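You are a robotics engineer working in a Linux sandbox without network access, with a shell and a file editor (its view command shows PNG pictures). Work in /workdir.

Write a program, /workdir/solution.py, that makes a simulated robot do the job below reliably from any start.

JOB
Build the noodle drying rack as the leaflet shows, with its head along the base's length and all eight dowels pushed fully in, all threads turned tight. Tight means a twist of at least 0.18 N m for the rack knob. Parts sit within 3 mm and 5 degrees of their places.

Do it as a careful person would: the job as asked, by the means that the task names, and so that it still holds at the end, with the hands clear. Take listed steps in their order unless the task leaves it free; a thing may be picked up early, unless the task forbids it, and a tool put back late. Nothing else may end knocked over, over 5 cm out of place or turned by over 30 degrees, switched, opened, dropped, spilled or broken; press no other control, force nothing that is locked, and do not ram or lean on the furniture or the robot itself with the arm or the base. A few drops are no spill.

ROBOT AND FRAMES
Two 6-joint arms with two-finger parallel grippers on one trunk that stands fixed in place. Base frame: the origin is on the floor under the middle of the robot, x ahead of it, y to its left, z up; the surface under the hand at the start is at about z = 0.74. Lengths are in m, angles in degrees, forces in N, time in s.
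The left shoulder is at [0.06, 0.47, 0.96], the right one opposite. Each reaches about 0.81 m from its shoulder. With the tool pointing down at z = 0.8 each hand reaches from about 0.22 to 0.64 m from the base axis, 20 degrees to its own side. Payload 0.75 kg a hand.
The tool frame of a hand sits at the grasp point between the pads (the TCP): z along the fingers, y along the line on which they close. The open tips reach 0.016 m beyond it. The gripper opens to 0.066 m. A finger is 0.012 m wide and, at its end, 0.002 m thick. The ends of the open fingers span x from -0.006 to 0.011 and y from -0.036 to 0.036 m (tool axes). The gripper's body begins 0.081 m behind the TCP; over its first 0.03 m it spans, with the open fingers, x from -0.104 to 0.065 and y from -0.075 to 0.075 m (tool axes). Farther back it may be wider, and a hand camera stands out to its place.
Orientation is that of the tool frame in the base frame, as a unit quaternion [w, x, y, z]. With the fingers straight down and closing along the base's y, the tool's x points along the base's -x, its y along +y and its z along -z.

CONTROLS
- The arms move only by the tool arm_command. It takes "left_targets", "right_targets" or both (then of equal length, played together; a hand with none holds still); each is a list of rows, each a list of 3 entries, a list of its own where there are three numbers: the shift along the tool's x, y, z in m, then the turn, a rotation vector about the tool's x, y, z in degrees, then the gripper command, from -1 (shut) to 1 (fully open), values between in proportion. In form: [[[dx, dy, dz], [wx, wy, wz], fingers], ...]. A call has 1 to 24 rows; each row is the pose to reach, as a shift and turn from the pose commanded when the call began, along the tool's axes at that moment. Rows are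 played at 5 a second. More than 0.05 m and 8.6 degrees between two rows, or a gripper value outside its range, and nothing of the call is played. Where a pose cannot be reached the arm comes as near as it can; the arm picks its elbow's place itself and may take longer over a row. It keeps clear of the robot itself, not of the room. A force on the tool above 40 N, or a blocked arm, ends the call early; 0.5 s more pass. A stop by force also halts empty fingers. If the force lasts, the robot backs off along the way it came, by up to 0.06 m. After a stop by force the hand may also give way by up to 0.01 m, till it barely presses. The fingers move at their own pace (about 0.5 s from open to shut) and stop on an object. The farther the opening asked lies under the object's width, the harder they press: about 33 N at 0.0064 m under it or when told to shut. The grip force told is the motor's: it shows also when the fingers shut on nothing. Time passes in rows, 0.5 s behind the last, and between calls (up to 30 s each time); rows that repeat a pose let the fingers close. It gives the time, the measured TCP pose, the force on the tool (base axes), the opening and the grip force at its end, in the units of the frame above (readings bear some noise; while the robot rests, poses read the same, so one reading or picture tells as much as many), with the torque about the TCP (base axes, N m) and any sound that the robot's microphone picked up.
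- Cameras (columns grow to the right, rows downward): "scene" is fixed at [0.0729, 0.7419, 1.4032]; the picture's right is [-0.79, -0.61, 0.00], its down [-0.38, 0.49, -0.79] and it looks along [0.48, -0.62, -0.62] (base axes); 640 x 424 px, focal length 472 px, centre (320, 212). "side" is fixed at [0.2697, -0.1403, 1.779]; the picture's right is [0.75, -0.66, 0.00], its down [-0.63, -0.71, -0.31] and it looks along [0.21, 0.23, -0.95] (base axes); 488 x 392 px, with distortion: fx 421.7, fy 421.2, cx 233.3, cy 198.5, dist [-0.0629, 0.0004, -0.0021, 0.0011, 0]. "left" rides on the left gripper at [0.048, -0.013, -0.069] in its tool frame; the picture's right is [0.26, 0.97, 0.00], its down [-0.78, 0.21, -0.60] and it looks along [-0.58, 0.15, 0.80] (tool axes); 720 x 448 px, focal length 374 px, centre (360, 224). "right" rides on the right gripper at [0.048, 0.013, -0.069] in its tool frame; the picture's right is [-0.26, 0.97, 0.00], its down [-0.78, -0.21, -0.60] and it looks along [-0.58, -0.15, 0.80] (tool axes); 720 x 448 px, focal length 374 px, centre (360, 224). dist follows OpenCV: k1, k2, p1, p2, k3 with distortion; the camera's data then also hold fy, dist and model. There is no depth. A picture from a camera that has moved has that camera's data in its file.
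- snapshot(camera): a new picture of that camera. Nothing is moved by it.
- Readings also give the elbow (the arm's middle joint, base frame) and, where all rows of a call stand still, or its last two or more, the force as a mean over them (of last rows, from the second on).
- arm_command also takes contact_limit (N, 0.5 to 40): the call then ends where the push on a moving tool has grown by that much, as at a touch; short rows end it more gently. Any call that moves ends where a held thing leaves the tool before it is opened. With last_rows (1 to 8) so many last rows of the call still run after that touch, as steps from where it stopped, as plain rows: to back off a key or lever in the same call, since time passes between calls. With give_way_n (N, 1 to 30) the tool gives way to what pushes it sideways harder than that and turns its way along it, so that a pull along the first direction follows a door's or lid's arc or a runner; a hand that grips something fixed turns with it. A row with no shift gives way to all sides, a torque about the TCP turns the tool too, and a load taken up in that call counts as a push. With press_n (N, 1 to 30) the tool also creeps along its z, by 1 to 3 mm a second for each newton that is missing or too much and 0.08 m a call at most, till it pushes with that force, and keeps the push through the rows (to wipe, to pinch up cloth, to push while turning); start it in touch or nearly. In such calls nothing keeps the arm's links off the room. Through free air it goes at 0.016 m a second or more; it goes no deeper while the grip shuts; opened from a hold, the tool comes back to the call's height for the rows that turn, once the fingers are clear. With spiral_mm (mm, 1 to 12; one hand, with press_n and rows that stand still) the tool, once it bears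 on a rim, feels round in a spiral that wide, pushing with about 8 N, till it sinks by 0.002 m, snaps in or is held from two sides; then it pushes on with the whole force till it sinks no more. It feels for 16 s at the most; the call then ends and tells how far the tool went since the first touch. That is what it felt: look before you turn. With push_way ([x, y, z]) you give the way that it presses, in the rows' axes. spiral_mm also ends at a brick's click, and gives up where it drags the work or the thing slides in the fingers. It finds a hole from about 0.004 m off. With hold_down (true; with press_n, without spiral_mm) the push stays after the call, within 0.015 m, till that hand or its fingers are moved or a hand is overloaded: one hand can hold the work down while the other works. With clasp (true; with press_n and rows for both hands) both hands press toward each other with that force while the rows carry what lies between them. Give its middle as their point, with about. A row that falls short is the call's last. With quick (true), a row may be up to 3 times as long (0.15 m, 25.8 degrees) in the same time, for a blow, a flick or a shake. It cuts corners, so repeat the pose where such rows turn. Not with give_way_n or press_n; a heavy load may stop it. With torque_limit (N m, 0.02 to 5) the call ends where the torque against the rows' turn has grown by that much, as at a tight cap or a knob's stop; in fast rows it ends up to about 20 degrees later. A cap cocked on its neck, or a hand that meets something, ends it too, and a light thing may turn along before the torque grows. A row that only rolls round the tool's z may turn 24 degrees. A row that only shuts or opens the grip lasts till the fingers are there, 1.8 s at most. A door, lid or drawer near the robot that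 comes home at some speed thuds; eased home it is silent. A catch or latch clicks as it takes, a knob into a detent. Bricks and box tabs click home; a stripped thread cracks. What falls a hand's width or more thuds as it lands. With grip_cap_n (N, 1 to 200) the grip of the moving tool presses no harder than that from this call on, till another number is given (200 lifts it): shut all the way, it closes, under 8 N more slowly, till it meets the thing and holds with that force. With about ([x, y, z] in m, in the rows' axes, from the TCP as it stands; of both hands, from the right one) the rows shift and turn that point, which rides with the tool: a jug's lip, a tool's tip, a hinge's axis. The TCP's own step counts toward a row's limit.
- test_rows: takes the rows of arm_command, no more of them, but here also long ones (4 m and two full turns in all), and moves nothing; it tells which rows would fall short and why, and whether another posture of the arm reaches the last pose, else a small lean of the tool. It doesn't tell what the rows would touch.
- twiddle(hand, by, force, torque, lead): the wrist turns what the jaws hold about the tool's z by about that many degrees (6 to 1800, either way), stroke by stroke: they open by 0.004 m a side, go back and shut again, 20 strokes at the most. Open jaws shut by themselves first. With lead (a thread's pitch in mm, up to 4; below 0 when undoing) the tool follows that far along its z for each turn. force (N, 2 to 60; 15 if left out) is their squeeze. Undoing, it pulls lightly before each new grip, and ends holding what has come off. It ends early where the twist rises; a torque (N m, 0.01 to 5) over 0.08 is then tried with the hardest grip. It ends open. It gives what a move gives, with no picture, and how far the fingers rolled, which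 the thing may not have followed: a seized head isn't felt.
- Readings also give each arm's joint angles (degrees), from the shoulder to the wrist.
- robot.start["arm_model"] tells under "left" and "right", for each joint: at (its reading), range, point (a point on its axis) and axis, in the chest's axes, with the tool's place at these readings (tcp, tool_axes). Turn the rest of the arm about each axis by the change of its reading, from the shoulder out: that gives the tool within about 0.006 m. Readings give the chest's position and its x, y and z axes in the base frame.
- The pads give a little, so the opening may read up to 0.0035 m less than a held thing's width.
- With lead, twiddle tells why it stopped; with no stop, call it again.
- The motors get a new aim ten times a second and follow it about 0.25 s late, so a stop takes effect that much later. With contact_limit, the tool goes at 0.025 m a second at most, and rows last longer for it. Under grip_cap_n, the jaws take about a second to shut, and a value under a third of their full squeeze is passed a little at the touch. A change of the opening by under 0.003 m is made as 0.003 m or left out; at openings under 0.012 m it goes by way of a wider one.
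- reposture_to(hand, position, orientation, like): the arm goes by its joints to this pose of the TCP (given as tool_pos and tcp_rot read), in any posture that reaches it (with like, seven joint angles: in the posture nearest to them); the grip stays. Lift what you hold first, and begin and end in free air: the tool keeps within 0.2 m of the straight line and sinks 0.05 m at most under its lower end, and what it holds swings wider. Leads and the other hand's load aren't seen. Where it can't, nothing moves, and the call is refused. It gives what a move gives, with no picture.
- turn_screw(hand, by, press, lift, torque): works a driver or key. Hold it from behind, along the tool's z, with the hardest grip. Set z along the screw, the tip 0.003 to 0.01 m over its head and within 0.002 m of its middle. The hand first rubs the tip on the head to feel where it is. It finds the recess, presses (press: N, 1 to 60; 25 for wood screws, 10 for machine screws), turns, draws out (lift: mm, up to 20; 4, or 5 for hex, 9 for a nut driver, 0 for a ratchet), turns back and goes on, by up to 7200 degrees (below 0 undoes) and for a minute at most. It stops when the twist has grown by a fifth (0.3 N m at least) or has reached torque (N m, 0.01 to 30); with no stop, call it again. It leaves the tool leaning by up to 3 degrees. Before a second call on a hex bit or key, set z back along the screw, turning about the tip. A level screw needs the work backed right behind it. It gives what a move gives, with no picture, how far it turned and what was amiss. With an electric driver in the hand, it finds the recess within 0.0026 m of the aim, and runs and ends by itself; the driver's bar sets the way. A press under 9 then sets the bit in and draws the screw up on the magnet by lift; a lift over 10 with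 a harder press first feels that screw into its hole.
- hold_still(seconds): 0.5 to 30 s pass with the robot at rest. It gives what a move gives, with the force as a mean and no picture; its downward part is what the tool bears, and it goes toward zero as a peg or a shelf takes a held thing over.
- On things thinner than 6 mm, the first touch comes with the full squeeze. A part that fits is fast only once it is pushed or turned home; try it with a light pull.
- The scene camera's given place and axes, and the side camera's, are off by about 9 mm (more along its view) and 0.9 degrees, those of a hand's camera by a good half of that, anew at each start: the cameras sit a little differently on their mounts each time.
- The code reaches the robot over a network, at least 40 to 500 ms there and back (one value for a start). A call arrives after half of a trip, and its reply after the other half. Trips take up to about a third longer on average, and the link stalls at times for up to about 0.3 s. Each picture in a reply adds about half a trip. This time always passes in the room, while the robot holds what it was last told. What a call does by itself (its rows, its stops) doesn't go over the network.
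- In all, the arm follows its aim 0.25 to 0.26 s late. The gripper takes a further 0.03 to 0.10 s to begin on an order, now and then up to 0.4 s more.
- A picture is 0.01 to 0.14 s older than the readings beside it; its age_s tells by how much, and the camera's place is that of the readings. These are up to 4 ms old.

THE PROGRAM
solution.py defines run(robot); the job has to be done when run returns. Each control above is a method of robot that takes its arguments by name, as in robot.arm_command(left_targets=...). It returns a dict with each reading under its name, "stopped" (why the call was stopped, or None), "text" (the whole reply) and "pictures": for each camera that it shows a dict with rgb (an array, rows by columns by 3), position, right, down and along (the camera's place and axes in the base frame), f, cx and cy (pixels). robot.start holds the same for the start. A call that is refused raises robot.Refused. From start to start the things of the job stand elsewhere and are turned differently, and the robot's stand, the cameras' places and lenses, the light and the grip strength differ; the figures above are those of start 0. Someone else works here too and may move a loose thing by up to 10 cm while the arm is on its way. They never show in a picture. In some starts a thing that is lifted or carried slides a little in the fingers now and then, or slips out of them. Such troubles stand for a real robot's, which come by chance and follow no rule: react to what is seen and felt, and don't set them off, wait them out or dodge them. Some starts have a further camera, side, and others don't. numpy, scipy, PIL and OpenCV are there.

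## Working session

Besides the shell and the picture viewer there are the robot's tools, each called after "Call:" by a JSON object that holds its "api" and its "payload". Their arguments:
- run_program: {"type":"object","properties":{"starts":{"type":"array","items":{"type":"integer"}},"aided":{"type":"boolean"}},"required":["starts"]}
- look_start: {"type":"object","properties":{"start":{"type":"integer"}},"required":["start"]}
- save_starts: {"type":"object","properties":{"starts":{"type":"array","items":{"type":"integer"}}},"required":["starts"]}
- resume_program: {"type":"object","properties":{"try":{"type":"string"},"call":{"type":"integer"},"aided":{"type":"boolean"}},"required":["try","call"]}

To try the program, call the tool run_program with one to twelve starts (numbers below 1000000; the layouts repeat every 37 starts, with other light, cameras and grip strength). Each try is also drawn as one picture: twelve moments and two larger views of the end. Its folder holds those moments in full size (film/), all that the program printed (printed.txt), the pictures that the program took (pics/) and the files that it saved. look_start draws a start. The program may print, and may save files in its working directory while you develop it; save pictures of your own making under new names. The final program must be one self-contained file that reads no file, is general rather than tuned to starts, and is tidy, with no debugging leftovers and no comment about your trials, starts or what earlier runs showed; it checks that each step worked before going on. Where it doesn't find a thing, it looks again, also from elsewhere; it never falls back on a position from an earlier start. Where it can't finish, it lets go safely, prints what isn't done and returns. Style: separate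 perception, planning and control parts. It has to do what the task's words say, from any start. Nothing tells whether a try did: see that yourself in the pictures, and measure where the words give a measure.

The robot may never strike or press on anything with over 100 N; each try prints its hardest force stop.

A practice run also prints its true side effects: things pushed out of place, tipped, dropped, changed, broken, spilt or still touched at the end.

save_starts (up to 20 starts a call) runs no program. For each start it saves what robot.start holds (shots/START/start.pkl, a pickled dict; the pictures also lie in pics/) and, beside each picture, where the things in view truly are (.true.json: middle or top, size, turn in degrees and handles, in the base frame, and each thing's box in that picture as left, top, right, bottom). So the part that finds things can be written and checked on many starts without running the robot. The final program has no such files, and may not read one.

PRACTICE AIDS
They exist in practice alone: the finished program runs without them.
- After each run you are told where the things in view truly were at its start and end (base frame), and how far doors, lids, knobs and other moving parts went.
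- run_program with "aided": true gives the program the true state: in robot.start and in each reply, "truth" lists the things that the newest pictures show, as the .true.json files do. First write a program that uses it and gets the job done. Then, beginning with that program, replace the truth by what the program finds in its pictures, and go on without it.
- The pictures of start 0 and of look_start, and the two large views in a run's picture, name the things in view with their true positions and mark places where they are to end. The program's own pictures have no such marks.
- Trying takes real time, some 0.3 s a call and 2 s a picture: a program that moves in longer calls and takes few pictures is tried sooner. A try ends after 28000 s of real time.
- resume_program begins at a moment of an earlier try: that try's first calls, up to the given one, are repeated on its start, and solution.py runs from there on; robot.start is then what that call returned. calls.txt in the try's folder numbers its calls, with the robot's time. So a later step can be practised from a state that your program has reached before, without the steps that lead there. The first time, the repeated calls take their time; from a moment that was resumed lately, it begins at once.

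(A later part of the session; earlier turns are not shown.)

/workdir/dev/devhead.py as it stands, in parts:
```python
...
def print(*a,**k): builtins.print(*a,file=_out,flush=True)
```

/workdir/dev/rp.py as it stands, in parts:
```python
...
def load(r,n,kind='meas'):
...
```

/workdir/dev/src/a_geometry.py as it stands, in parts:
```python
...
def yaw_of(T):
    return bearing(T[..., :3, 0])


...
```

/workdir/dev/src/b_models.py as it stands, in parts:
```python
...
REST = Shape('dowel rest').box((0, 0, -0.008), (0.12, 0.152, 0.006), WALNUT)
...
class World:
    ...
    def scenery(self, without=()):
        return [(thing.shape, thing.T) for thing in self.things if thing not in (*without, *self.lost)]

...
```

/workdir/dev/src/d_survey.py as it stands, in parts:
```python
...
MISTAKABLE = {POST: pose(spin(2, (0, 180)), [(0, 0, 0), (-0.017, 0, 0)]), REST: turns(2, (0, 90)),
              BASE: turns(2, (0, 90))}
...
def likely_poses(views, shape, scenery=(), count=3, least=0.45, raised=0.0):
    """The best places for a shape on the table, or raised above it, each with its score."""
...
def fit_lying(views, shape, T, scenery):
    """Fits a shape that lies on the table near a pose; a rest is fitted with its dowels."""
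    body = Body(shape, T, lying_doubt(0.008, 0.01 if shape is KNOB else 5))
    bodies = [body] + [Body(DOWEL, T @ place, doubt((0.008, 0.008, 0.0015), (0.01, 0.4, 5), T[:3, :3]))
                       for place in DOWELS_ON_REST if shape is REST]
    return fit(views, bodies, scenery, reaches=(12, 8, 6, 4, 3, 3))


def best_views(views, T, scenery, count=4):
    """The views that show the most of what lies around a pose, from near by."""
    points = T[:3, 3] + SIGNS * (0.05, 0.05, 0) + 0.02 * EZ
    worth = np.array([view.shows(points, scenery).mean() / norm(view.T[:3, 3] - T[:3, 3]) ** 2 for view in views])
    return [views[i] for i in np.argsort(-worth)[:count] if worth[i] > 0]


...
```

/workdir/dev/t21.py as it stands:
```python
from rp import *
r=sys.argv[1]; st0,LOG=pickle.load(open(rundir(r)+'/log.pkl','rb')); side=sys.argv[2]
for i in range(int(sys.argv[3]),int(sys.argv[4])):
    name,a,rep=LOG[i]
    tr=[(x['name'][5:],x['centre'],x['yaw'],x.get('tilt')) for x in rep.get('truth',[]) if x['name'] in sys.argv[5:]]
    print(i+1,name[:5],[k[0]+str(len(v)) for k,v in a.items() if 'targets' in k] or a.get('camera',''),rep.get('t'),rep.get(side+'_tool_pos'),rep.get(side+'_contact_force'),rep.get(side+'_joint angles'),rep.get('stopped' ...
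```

View /workdir/v/m.jpg

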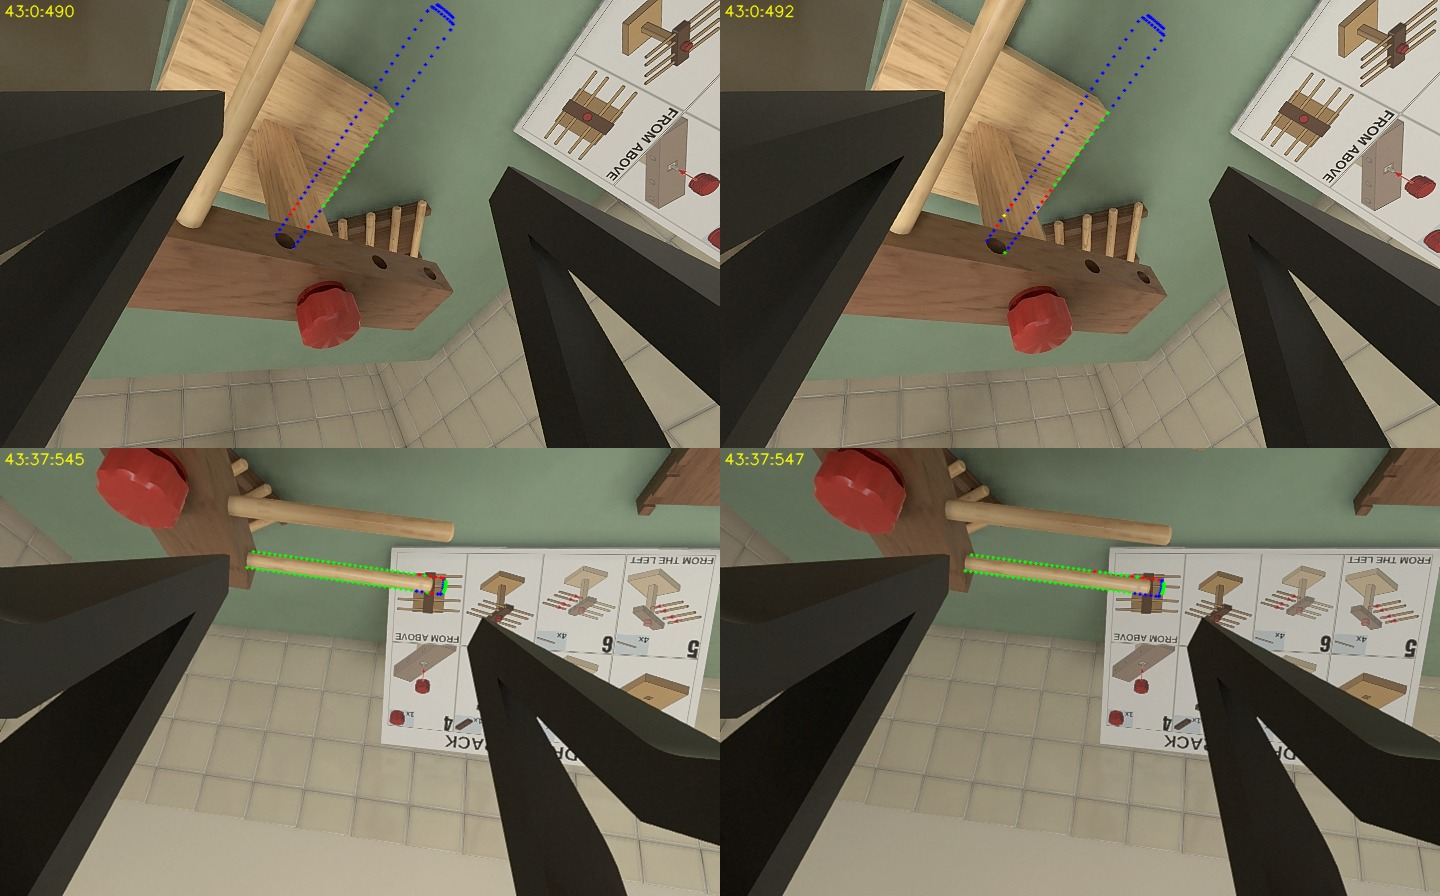

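```bash
cd /workdir/dev; OMP_NUM_THREADS=1 python t21.py 43:37 left 733 749 | cut -c1-150;  OMP_NUM_THREADS=1 python t21.py 43:37 left 797 810 | cut -c1-150; cd ../runs; sed -n '/^== 14/,$p' 043_start51/out.txt | grep -v jump | cut -c1-250 | head -5; grep 'dowel rest' 043_start51/out.txt | tail -4 | cut -c1-200; sed -n '/^== 14/,$p' 043_start50/out.txt | grep -v jump | cut -c1-250 | head -20;  sed -n '/^== 8/,$p' 043_start48/out.txt | grep -v jump | cut -c1-250 | head -24
```

```text
734 snaps right None None None None  []
735 arm_c ['r9'] 1864.5 [0.4859, 0.0082, 0.9975] [5.8, -5.0, 1.8] [37.7, 47.8, 0.0, 34.7, 32.4, 78.9, -57.2]  
736 arm_c ['r7'] 1866.8 [0.4859, 0.0082, 0.9975] [5.4, -4.0, 0.9] [37.7, 47.8, 0.0, 34.8, 32.4, 78.9, -57.2]  
737 arm_c ['l6'] 1869.1 [0.4837, 0.0018, 0.989] [-13.0, 10.2, -5.7] [38.3, 48.9, 0.0, 34.4, 32.6, 78.3, -57.2]  
738 arm_c ['l9'] 1871.9 [0.4835, -0.0138, 0.9664] [8.2, -6.8, 2.0] [39.5, 51.7, 0.0, 33.4, 32.4, 75.6, -56.9]  
739 arm_c ['l3'] 1873.7 [0.4849, -0.0126, 0.9635] [18.9, -14.0, 6.5] [39.4, 51.6, 0.0, 34.1, 32.4, 75.1, -57.0]  
740 arm_c ['l3', 'r3'] 1875.3 [0.4853, -0.0131, 0.9632] [10.8, -4.1, 5.4] [39.4, 51.6, 0.0, 34.3, 32.5, 74.8, -57.1]  
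741 arm_c ['l3', 'r3'] 1876.8 [0.484, -0.0131, 0.9637] [-15.8, 21.7, -0.1] [39.6, 51.5, 0.0, 34.0, 31.9, 75.2, -56.6]  
742 arm_c ['l3', 'r3'] 1878.5 [0.4838, -0.0137, 0.964] [-9.3, 17.6, -0.2] [39.6, 51.8, 0.0, 33.4, 31.9, 75.6, -56.6]  
743 arm_c ['l3', 'r3'] 1880.0 [0.484, -0.0145, 0.9643] [-11.9, 24.6, -0.4] [39.7, 52.0, 0.0, 33.1, 31.9, 75.6, -56.5]  
744 arm_c ['l3', 'r3'] 1881.6 [0.4843, -0.015, 0.964] [-8.1, 23.6, -0.2] [39.7, 52.2, 0.0, 32.8, 31.9, 75.6, -56.4]  
745 arm_c ['l3', 'r3'] 1883.2 [0.4797, -0.0212, 0.9646] [9.1, 10.0, 4.9] [40.3, 52.2, 0.0, 32.8, 32.3, 75.1, -56.7]  
746 arm_c ['l3', 'r3'] 1884.8 [0.4767, -0.032, 0.9645] [-13.2, 29.3, 0.1] [41.1, 55.0, 0.0, 27.7, 32.3, 76.7, -54.2]  
747 arm_c ['l21'] 1890.1 [0.4885, 0.0229, 0.965] [9.8, -6.5, 0.6] [36.4, 43.9, 0.0, 48.3, 34.2, 70.8, -63.2]  
748 arm_c ['r9'] 1892.8 [0.4884, 0.023, 0.9651] [8.2, -6.4, 0.6] [36.4, 43.8, 0.0, 48.4, 34.2, 70.8, -63.2]  
749 arm_c ['l11'] 1896.1 [0.488, 0.024, 0.9626] [6.8, -4.2, 0.5] [37.7, 37.8, 0.0, 60.0, 32.2, 58.7, -68.9]  
798 arm_c ['l9'] 2013.5 [0.4836, -0.0131, 0.9662] [11.3, -9.2, 2.6] [39.6, 51.1, 0.0, 34.5, 32.1, 74.9, -56.5]  
799 arm_c ['l5'] 2015.4 [0.4832, -0.0126, 0.9674] [9.4, -7.3, 2.8] [39.5, 51.2, 0.0, 34.1, 32.4, 75.5, -56.5]  
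800 arm_c ['l3'] 2017.2 [0.4834, -0.0123, 0.9671] [4.4, -3.4, 1.6] [39.5, 51.2, 0.0, 34.1, 32.3, 75.4, -56.5]  
801 arm_c ['l3', 'r3'] 2018.8 [0.4839, -0.0131, 0.9667] [11.9, -3.6, 6.2] [39.5, 51.2, 0.0, 34.3, 32.2, 75.1, -56.5]  
802 arm_c ['l3', 'r3'] 2020.5 [0.483, -0.0129, 0.9672] [-11.5, 18.3, 0.8] [39.6, 51.2, 0.0, 34.0, 31.8, 75.4, -56.1]  
803 arm_c ['l3', 'r3'] 2022.1 [0.4832, -0.0128, 0.9671] [1.4, 9.4, 3.6] [39.6, 51.3, 0.0, 33.8, 31.8, 75.6, -56.5]  
804 arm_c ['l3', 'r3'] 2023.8 [0.4832, -0.0129, 0.967] [2.7, 12.6, 3.6] [39.6, 51.3, 0.0, 33.8, 31.8, 75.6, -56.5]  
805 arm_c ['l3', 'r3'] 2025.4 [0.4831, -0.0134, 0.967] [-0.9, 17.7, 1.8] [39.6, 51.3, 0.0, 33.9, 32.0, 75.5, -56.5]  
806 arm_c ['l3', 'r3'] 2027.0 [0.4783, -0.0186, 0.9673] [-14.9, 29.4, -1.0] [40.2, 51.7, 0.0, 33.1, 32.1, 75.8, -55.9]  
807 arm_c ['l3', 'r3'] 2028.5 [0.476, -0.0311, 0.9676] [-12.5, 27.8, 0.2] [41.1, 55.5, 0.0, 25.9, 32.1, 78.1, -53.4]  
808 arm_c ['l21'] 2033.8 [0.4874, 0.0254, 0.9673] [-1.3, 1.2, 0.0] [36.2, 43.2, 0.0, 49.1, 34.2, 70.9, -63.1]  
809 arm_c ['r9'] 2036.7 [0.4877, 0.0255, 0.968] [-1.5, 0.6, 0.1] [36.2, 43.2, 0.0, 49.0, 34.2, 70.9, -63.1]  
810 arm_c ['r19'] 2041.8 [0.4878, 0.0256, 0.9684] [6.4, -3.8, 0.6] [36.2, 43.1, 0.0, 49.1, 34.2, 70.9, -63.1]  
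== 14 dowel 4 into the right side call 745 t=1745.5 real 1689
dowel 4 into the right side: the dowel cannot be taken to a free spot
dowel 4 into the right side: the dowel cannot be taken to a free spot
dowel 4 into the right side: the dowel cannot be taken to a free spot
dowel 4 into the right side: the dowel cannot be taken to a free spot
   [626] find_missing: still {'dowel rest': 1} [('dowel', 0.402, 0.015, 0.749, 9), ('dowel', 0.595, -0.252, 0.764, 84)]
   [635] find_missing: still {'dowel rest': 1} []
   [672] find_missing: still {'dowel rest': 1} []
   [710] measure dowel 65/73x2/10 d=[-1.8  1.8  2.6] 0.7deg dowel rest 73/84x33/43 d=[ 1.  -0.9  0.3] 0.2deg relerr [ 1.8 13.9 -2.3]
== 14 dowel 4 into the right side call 592 t=1515.7 real 1518
   [594] measure dowel 68/68x10/10 d=[ 1.  -1.7  1. ] 0.1deg dowel rest 72/83x26/37 d=[ 0.8 -0.4  0.5] 0.2deg relerr [-0.5  2.4 -1.4]
   [597] measure dowel 69/73x6/10 d=[-0.2 -0.1 -0.7] 0.0deg
   [600] measure dowel 55/56x0/1 d=[-0.5 -1.  -0.7] 0.1deg
   [592-602] take dowel right cost 0.1 gap 0.0105
   TEXT 603 ['heard: thud']
   [606] DROP at [ 0.53 -0.17  0.98] [([0.716, -0.124, 0.746], -34.0, 133)]
dowel 4 into the right side: dropped on purpose
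   [614] find_missing: still {} [('dowel', 0.508, 0.306, 0.764, 74)]
   [617] measure dowel 20/71x0/10 d=[ 4.9 -1.6  0.5] 1.8deg dowel rest 44/55x28/39 d=[-0.3 -0.6 -0. ] 0.1deg
dowel 4 into the right side: the dowel is not where it was
   [633] find_missing: still {'dowel rest': 1} [('dowel', 0.445, -0.01, 0.765, 119)]
   [639] find_missing: still {} [('dowel', 0.45, 0.317, 0.751, 72)]
   [642] measure dowel 34/55x4/17 d=[-0.2 -1.5  0.3] 0.2deg
   [645] measure dowel 31/54x2/18 d=[-1.3  0.5 -0.7] 0.1deg
dowel 4 into the right side: the dowel seems to have been moved
   [655] find_missing: still {'dowel': 1} []
   [662] find_missing: still {'dowel': 1} []
   [695] find_missing: still {} [('dowel', 0.708, -0.127, 0.754, 146)]
dowel 4 into the right side: the dowel cannot be taken to a free spot
== 8 dowel 2 into the left side call 423 t=1065.0 real 1036
   [426] measure dowel 63/63x11/11 d=[0.3 0.7 0.5] 0.1deg dowel rest 64/67x21/24 d=[ 1.2 -0.1  0.3] 0.1deg
   [432] measure dowel 69/69x10/10 d=[-0.4 -0.3  0.1] 0.0deg
   [436] measure dowel 61/62x8/8 d=[-0.6  0.9  0. ] 0.0deg
   [441] DROP at [0.45 0.25 0.83] [([0.452, 0.253, 0.764], -103.0, 9), ([0.525, 0.235, 0.764], -103.0, 9), ([0.536, 0.233, 0.769], -103.0, 99), ([0.494, -0.313, 0.764], -95.0, 9), ([0.534, -0.317, 0.764], -95.0, 9), ([0.572, -0.32, 0.764], -95.0, 9),
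dowel 2 into the left side: dropped on purpose
   [454] find_missing: still {} [('dowel', 0.457, 0.254, 0.764, 77), ('dowel', 0.511, 0.24, 0.751, 77), ('dowel', 0.542, 0.235, 0.767, 76), ('dowel', 0.53, 0.236, 0.764, 77)]
   [456] measure dowel 65/65x11/11 d=[1.2 0.6 1.1] 0.1deg dowel rest 64/67x19/22 d=[ 0.9 -0.3  0.2] 0.3deg
   [459] measure dowel 67/67x10/10 d=[-0.1  0.9 -0.3] 0.1deg
   [463] measure dowel 64/64x8/8 d=[-0.1  1.7 -0.1] 0.1deg
   [454-465] take dowel left cost 0.1 gap 0.0108
   [469] measure head 144/146x30/32 d=[ 0.2 -0.   0.3] 0.1deg dowel 73/80x16/17 d=[ 0.2 -0.5 -0.1] 0.1deg relerr [-0.7  0.1  0.8]
   [465-469] present [44.55  0.43]
   [471] measure head 146/166x82/84 d=[ 0.5 -0.6 -0.1] 0.2deg
   [476-477] advance want 18 got [18.29  1.68]
   [488] press 17.1 | 3:3.2 3:6.8 3:11.5 3:16.3 3:19.3 3:19.1 6:19.3 9:19.4 12:21.2 12:21.1 12:21.0 | drift [1.9 1.8 1.8]
   [494] measure head 158/165x80/87 d=[ 0.2 -0.1 -0.1] 0.3deg
   [491-494] check_dowel True 0.0
== 9 dowel 3 into the left side call 494 t=1225.9 real 1190
dowel 3 into the left side: the dowel cannot be taken to a free spot
dowel 3 into the left side: the dowel cannot be taken to a free spot
dowel 3 into the left side: the dowel cannot be taken to a free spot
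dowel 3 into the left side: the dowel cannot be taken to a free spot
dowel 3 into the left side: the dowel cannot be taken to a free spot
```

```bash
cd /workdir/runs; sed -n '/^== 11/,/^== 14/p' 043_start51/out.txt | grep -v 'jump\|press\|advance\|present' | cut -c1-250; cd ../dev; cat t27.py; OMP_NUM_THREADS=1 python t27.py 43:51 'dowel rest' | cut -c1-200 | head -20
```

```text
== 11 dowel 1 into the right side call 469 t=1098.3 real 1145
   [472] measure dowel 70/70x11/11 d=[-0.2 -3.5  1.8] 0.1deg dowel rest 41/41x20/20 d=[ 1.5 -0.2 -0.4] 0.2deg
   [474] measure dowel 74/74x10/10 d=[ 0.1 -1.5  0.2] 0.1deg
   [476] measure dowel 68/69x9/9 d=[ 0.3 -1.  -0.3] 0.1deg
   [469-478] take dowel right cost 0.3 gap 0.0106
   [483] measure head 148/166x42/51 d=[ 1.5  1.4 -0.3] 0.3deg dowel 74/76x13/13 d=[ 0.4  1.6 -1.8] 0.4deg relerr [ 1.  -1.2  0.7]
   [485] measure head 112/145x51/80 d=[-1.2 -1.2 -1. ] 0.6deg
   [507] measure head 64/67x27/30 d=[-0.7 -0.1  0. ] 0.6deg
   [504-507] check_dowel True 0.0
== 12 dowel 2 into the right side call 507 t=1182.8 real 1229
   [509] measure dowel 70/70x10/10 d=[-0.9 -1.4  0.7] 0.2deg dowel rest 42/52x23/29 d=[-1.  -0.2  0.3] 0.4deg
   [511] measure dowel 73/73x9/9 d=[ 0.4 -0.9 -0. ] 0.2deg
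   [514] measure dowel 67/68x8/8 d=[ 0.5 -1.3 -0.4] 0.2deg
   [507-516] take dowel right cost 0.3 gap 0.0102
   [520] DROP at [ 0.38 -0.19  0.96] [([0.447, -0.212, 0.764], -89.0, 15), ([0.626, -0.266, 0.764], -95.0, 9), ([0.664, -0.27, 0.764], -95.0, 9)]
dowel 2 into the right side: dropped on purpose
   [526] find_missing: still {} [('dowel', 0.455, -0.207, 0.755, 85)]
   [528] measure dowel 71/71x10/10 d=[ 0.5 -1.7  0.9] 0.2deg dowel rest 44/48x24/28 d=[-0.2 -0.2  0.3] 0.7deg
   [530] measure dowel 72/73x9/9 d=[-0.1 -0.4 -0.5] 0.1deg
   [532] measure dowel 65/67x8/8 d=[-0.1 -1.1 -0.3] 0.1deg
   [526-534] take dowel right cost 0.4 gap 0.0102
   [538] DROP at [ 0.52 -0.21  0.91] [([0.447, -0.212, 0.764], -89.0, 15), ([0.591, -0.239, 0.764], -96.0, 99), ([0.664, -0.27, 0.764], -95.0, 9)]
dowel 2 into the right side: dropped on purpose
   [545] find_missing: still {} [('dowel', 0.581, 0.335, 0.764, 84)]
   [547] measure dowel 67/67x11/11 d=[-1.5 -1.7  1. ] 0.1deg dowel rest 32/35x15/18 d=[-0.1  0.1 -0.1] 0.2deg relerr [ 0.2  1.3 -1.6]
   [552] measure dowel 71/71x10/10 d=[-0.3 -0.7  0.3] 0.2deg
   [556] measure dowel 68/72x10/10 d=[ 0.2 -0.7 -0.1] 0.2deg
   [545-558] take dowel right cost 1.9 gap 0.0106
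   [563] measure head 115/123x24/24 d=[-0.3 -0.6  0.1] 0.3deg dowel 58/71x12/13 d=[-0.1  0.6 -1.6] 0.1deg relerr [ 1.6 -0.6  0.1]
   [565] measure head 90/98x33/38 d=[-0.4 -0.4 -1.1] 0.7deg
   [585] measure head 144/154x62/70 d=[ 1.   1.7 -0.1] 0.6deg
   [582-585] check_dowel True 0.0
== 13 dowel 3 into the right side call 585 t=1343.7 real 1384
   [588] measure dowel 19/41x0/0 d=[-1.2  0.2  0.6] 3.7deg
dowel 3 into the right side: the dowel is not where it was
   [594] find_missing: still {} [('dowel', 0.592, -0.258, 0.764, -95)]
   [597] measure dowel 68/74x5/11 d=[0.  2.2 2.8] 0.3deg dowel rest 71/83x30/41 d=[ 0.4 -0.4  0.3] 0.2deg relerr [ 2.3 19.  -2.4]
   [599] measure dowel 66/74x2/10 d=[ 0.2  0.9 -0.6] 0.1deg
dowel 3 into the right side: the dowel seems to have been moved
   [610] find_missing: still {} [('dowel', 0.543, 0.339, 0.764, 84), ('dowel', 0.61, -0.261, 0.751, 85)]
   [613] measure dowel 3/65x0/11 d=[ 1.2 -0.1 -0. ] 0.5deg dowel rest 64/69x26/31 d=[-0.1  0.4  0.5] 0.2deg
dowel 3 into the right side: the dowel is not where it was
   [626] find_missing: still {'dowel rest': 1} [('dowel', 0.402, 0.015, 0.749, 9), ('dowel', 0.595, -0.252, 0.764, 84)]
   [635] find_missing: still {'dowel rest': 1} []
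   [672] find_missing: still {'dowel rest': 1} []
   [708] find_missing: still {} [('dowel', 0.524, 0.341, 0.751, 84)]
   [710] measure dowel 65/73x2/10 d=[-1.8  1.8  2.6] 0.7deg dowel rest 73/84x33/43 d=[ 1.  -0.9  0.3] 0.2deg relerr [ 1.8 13.9 -2.3]
   [713] measure dowel 77/77x9/9 d=[ 0.7  5.9 -0.2] 0.4deg
   [715] measure dowel 69/71x8/8 d=[ 0.6  5.2 -1. ] 0.4deg
   [708-717] take dowel right cost 0.0 gap 0.0106
   [722] measure head 135/159x36/43 d=[ 0.1 -1.7 -0.2] 0.5deg dowel 93/94x9/9 d=[-1.4 13.7 -1.5] 0.3deg relerr [ 0.7 -0.4 -0. ]
   [724] measure head 80/114x32/59 d=[-1.3 -1.2 -0.1] 0.6deg
   [745] measure head 94/103x51/59 d=[0.9 1.7 0.7] 0.2deg
   [742-745] check_dowel True 0.0
== 14 dowel 4 into the right side call 745 t=1745.5 real 1689
from rp import *
r=sys.argv[1]; st0,LOG=pickle.load(open(rundir(r)+'/log.pkl','rb'))
last=None
for i,(name,a,rep) in enumerate(LOG):
    for x in rep.get('truth',[]):
        if x['name']==sys.argv[2] and name=='snapshot':
            k={q:v for q,v in x.items() if q not in('box','name','size')}
            if k!=last: print(i+1,k)
            last=k
6 {'centre': [0.523, 0.338, 0.751], 'yaw': -96.0, 'tilt': 0, 'foot_top_z': [0.74, 0.763]}
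8 {'centre': [0.607, -0.264, 0.751], 'yaw': -95.0, 'tilt': 0, 'foot_top_z': [0.74, 0.763]}
8 {'centre': [0.523, 0.338, 0.751], 'yaw': -96.0, 'tilt': 0, 'foot_top_z': [0.74, 0.763]}
11 {'centre': [0.607, -0.264, 0.751], 'yaw': -95.0, 'tilt': 0, 'foot_top_z': [0.74, 0.763]}
14 {'centre': [0.523, 0.338, 0.751], 'yaw': -96.0, 'tilt': 0, 'foot_top_z': [0.74, 0.763]}
31 {'centre': [0.607, -0.264, 0.751], 'yaw': -95.0, 'tilt': 0, 'foot_top_z': [0.74, 0.763]}
31 {'centre': [0.523, 0.338, 0.751], 'yaw': -96.0, 'tilt': 0, 'foot_top_z': [0.74, 0.763]}
33 {'centre': [0.607, -0.264, 0.751], 'yaw': -95.0, 'tilt': 0, 'foot_top_z': [0.74, 0.763]}
33 {'centre': [0.523, 0.338, 0.751], 'yaw': -96.0, 'tilt': 0, 'foot_top_z': [0.74, 0.763]}
37 {'centre': [0.607, -0.264, 0.751], 'yaw': -95.0, 'tilt': 0, 'foot_top_z': [0.74, 0.763]}
37 {'centre': [0.523, 0.338, 0.751], 'yaw': -96.0, 'tilt': 0, 'foot_top_z': [0.74, 0.763]}
39 {'centre': [0.607, -0.264, 0.751], 'yaw': -95.0, 'tilt': 0, 'foot_top_z': [0.74, 0.763]}
39 {'centre': [0.523, 0.338, 0.751], 'yaw': -96.0, 'tilt': 0, 'foot_top_z': [0.74, 0.763]}
45 {'centre': [0.607, -0.264, 0.751], 'yaw': -95.0, 'tilt': 0, 'foot_top_z': [0.74, 0.763]}
45 {'centre': [0.523, 0.338, 0.751], 'yaw': -96.0, 'tilt': 0, 'foot_top_z': [0.74, 0.763]}
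47 {'centre': [0.607, -0.264, 0.751], 'yaw': -95.0, 'tilt': 0, 'foot_top_z': [0.74, 0.763]}
47 {'centre': [0.523, 0.338, 0.751], 'yaw': -96.0, 'tilt': 0, 'foot_top_z': [0.74, 0.763]}
50 {'centre': [0.607, -0.264, 0.751], 'yaw': -95.0, 'tilt': 0, 'foot_top_z': [0.74, 0.763]}
50 {'centre': [0.523, 0.338, 0.751], 'yaw': -96.0, 'tilt': 0, 'foot_top_z': [0.74, 0.763]}
53 {'centre': [0.607, -0.264, 0.751], 'yaw': -95.0, 'tilt': 0, 'foot_top_z': [0.74, 0.763]}
```

```bash
cd /workdir/dev; cat > t50.py <<'E'
from rp import *
for r,n in (('43:51',626),('43:51',635),('43:51',672),('43:50',633)):
    W,V,th,H=load(r,n,'find'); sc=W.scenery()
    print(r,n,len(V),[(t.name,t.T[:2,3].round(2)) for t in W.lost])
    for s,T in likely_poses(V,REST,sc,3,0.1):
        nearest=best_views(V,T,sc); F=[fit_lying(nearest,REST,T@k,sc) for k in MISTAKABLE[REST]]
        print('  ',round(float(s),2),T[:2,3].round(3),yaw_of(T).round(),[[(int(b.matched),int(b.shown)) for b in f] for f in F])
E
OMP_NUM_THREADS=1 python t50.py
```

```text
43:51 626 6 [('dowel rest', array([0.52, 0.34])), ('dowel', array([0.54, 0.34])), ('dowel', array([0.58, 0.34]))]
   0.84 [0.524 0.336] 84.0 [[(292, 318), (33, 358), (9, 355), (14, 396), (11, 362)], [(89, 393), (195, 371), (13, 397), (46, 394), (130, 381)]]
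   0.28 [0.592 0.316] 172.0 [[(55, 461), (13, 411), (1, 405), (20, 400), (49, 396)], [(77, 418), (24, 388), (48, 394), (6, 390), (0, 387)]]
   0.25 [0.452 0.344] 84.0 [[(99, 299), (10, 394), (10, 383), (57, 275), (0, 223)], [(9, 314), (95, 301), (1, 309), (16, 306), (106, 312)]]
43:51 635 3 [('dowel rest', array([0.52, 0.34]))]
   0.84 [0.528 0.348] 84.0 [[(215, 240), (11, 282), (5, 295), (6, 299), (6, 299)], [(65, 335), (122, 288), (80, 287), (16, 287), (110, 306)]]
   0.29 [0.456 0.352] 88.0 [[(58, 287), (10, 301), (9, 303), (67, 295), (0, 248)], [(14, 298), (69, 274), (26, 302), (0, 308), (59, 291)]]
   0.27 [0.6  0.34] 84.0 [[(62, 209), (0, 202), (0, 223), (20, 301), (8, 296)], [(16, 291), (57, 214), (18, 236), (4, 274), (56, 309)]]
43:51 672 15 [('dowel rest', array([0.52, 0.34]))]
   0.76 [0.524 0.34 ] 84.0 [[(310, 320), (10, 369), (12, 350), (10, 314), (15, 269)], [(40, 322), (142, 313), (30, 336), (56, 333), (187, 360)]]
   0.44 [ 0.612 -0.26 ] 84.0 [[(244, 259), (60, 295), (6, 268), (165, 228), (23, 289)], [(32, 285), (149, 286), (10, 252), (4, 208), (104, 234)]]
   0.27 [0.592 0.32 ] 160.0 [[(13, 427), (16, 370), (3, 364), (4, 367), (26, 395)], [(21, 340), (10, 366), (53, 399), (3, 400), (0, 352)]]
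43:50 633 6 [('dowel rest', array([0.45, 0.32])), ('dowel', array([0.51, 0.31]))]
   0.8 [0.452 0.32 ] 72.0 [[(299, 328), (25, 380), (20, 410), (22, 402), (31, 346)], [(16, 360), (164, 380), (86, 383), (25, 368), (129, 365)]]
   0.27 [0.52 0.3 ] 72.0 [[(109, 406), (0, 364), (0, 410), (26, 376), (28, 406)], [(1, 444), (88, 353), (30, 389), (0, 408), (89, 391)]]
   0.24 [0.384 0.34 ] 72.0 [[(64, 320), (0, 405), (2, 352), (30, 319), (0, 293)], [(0, 373), (97, 360), (1, 328), (0, 332), (85, 334)]]
```

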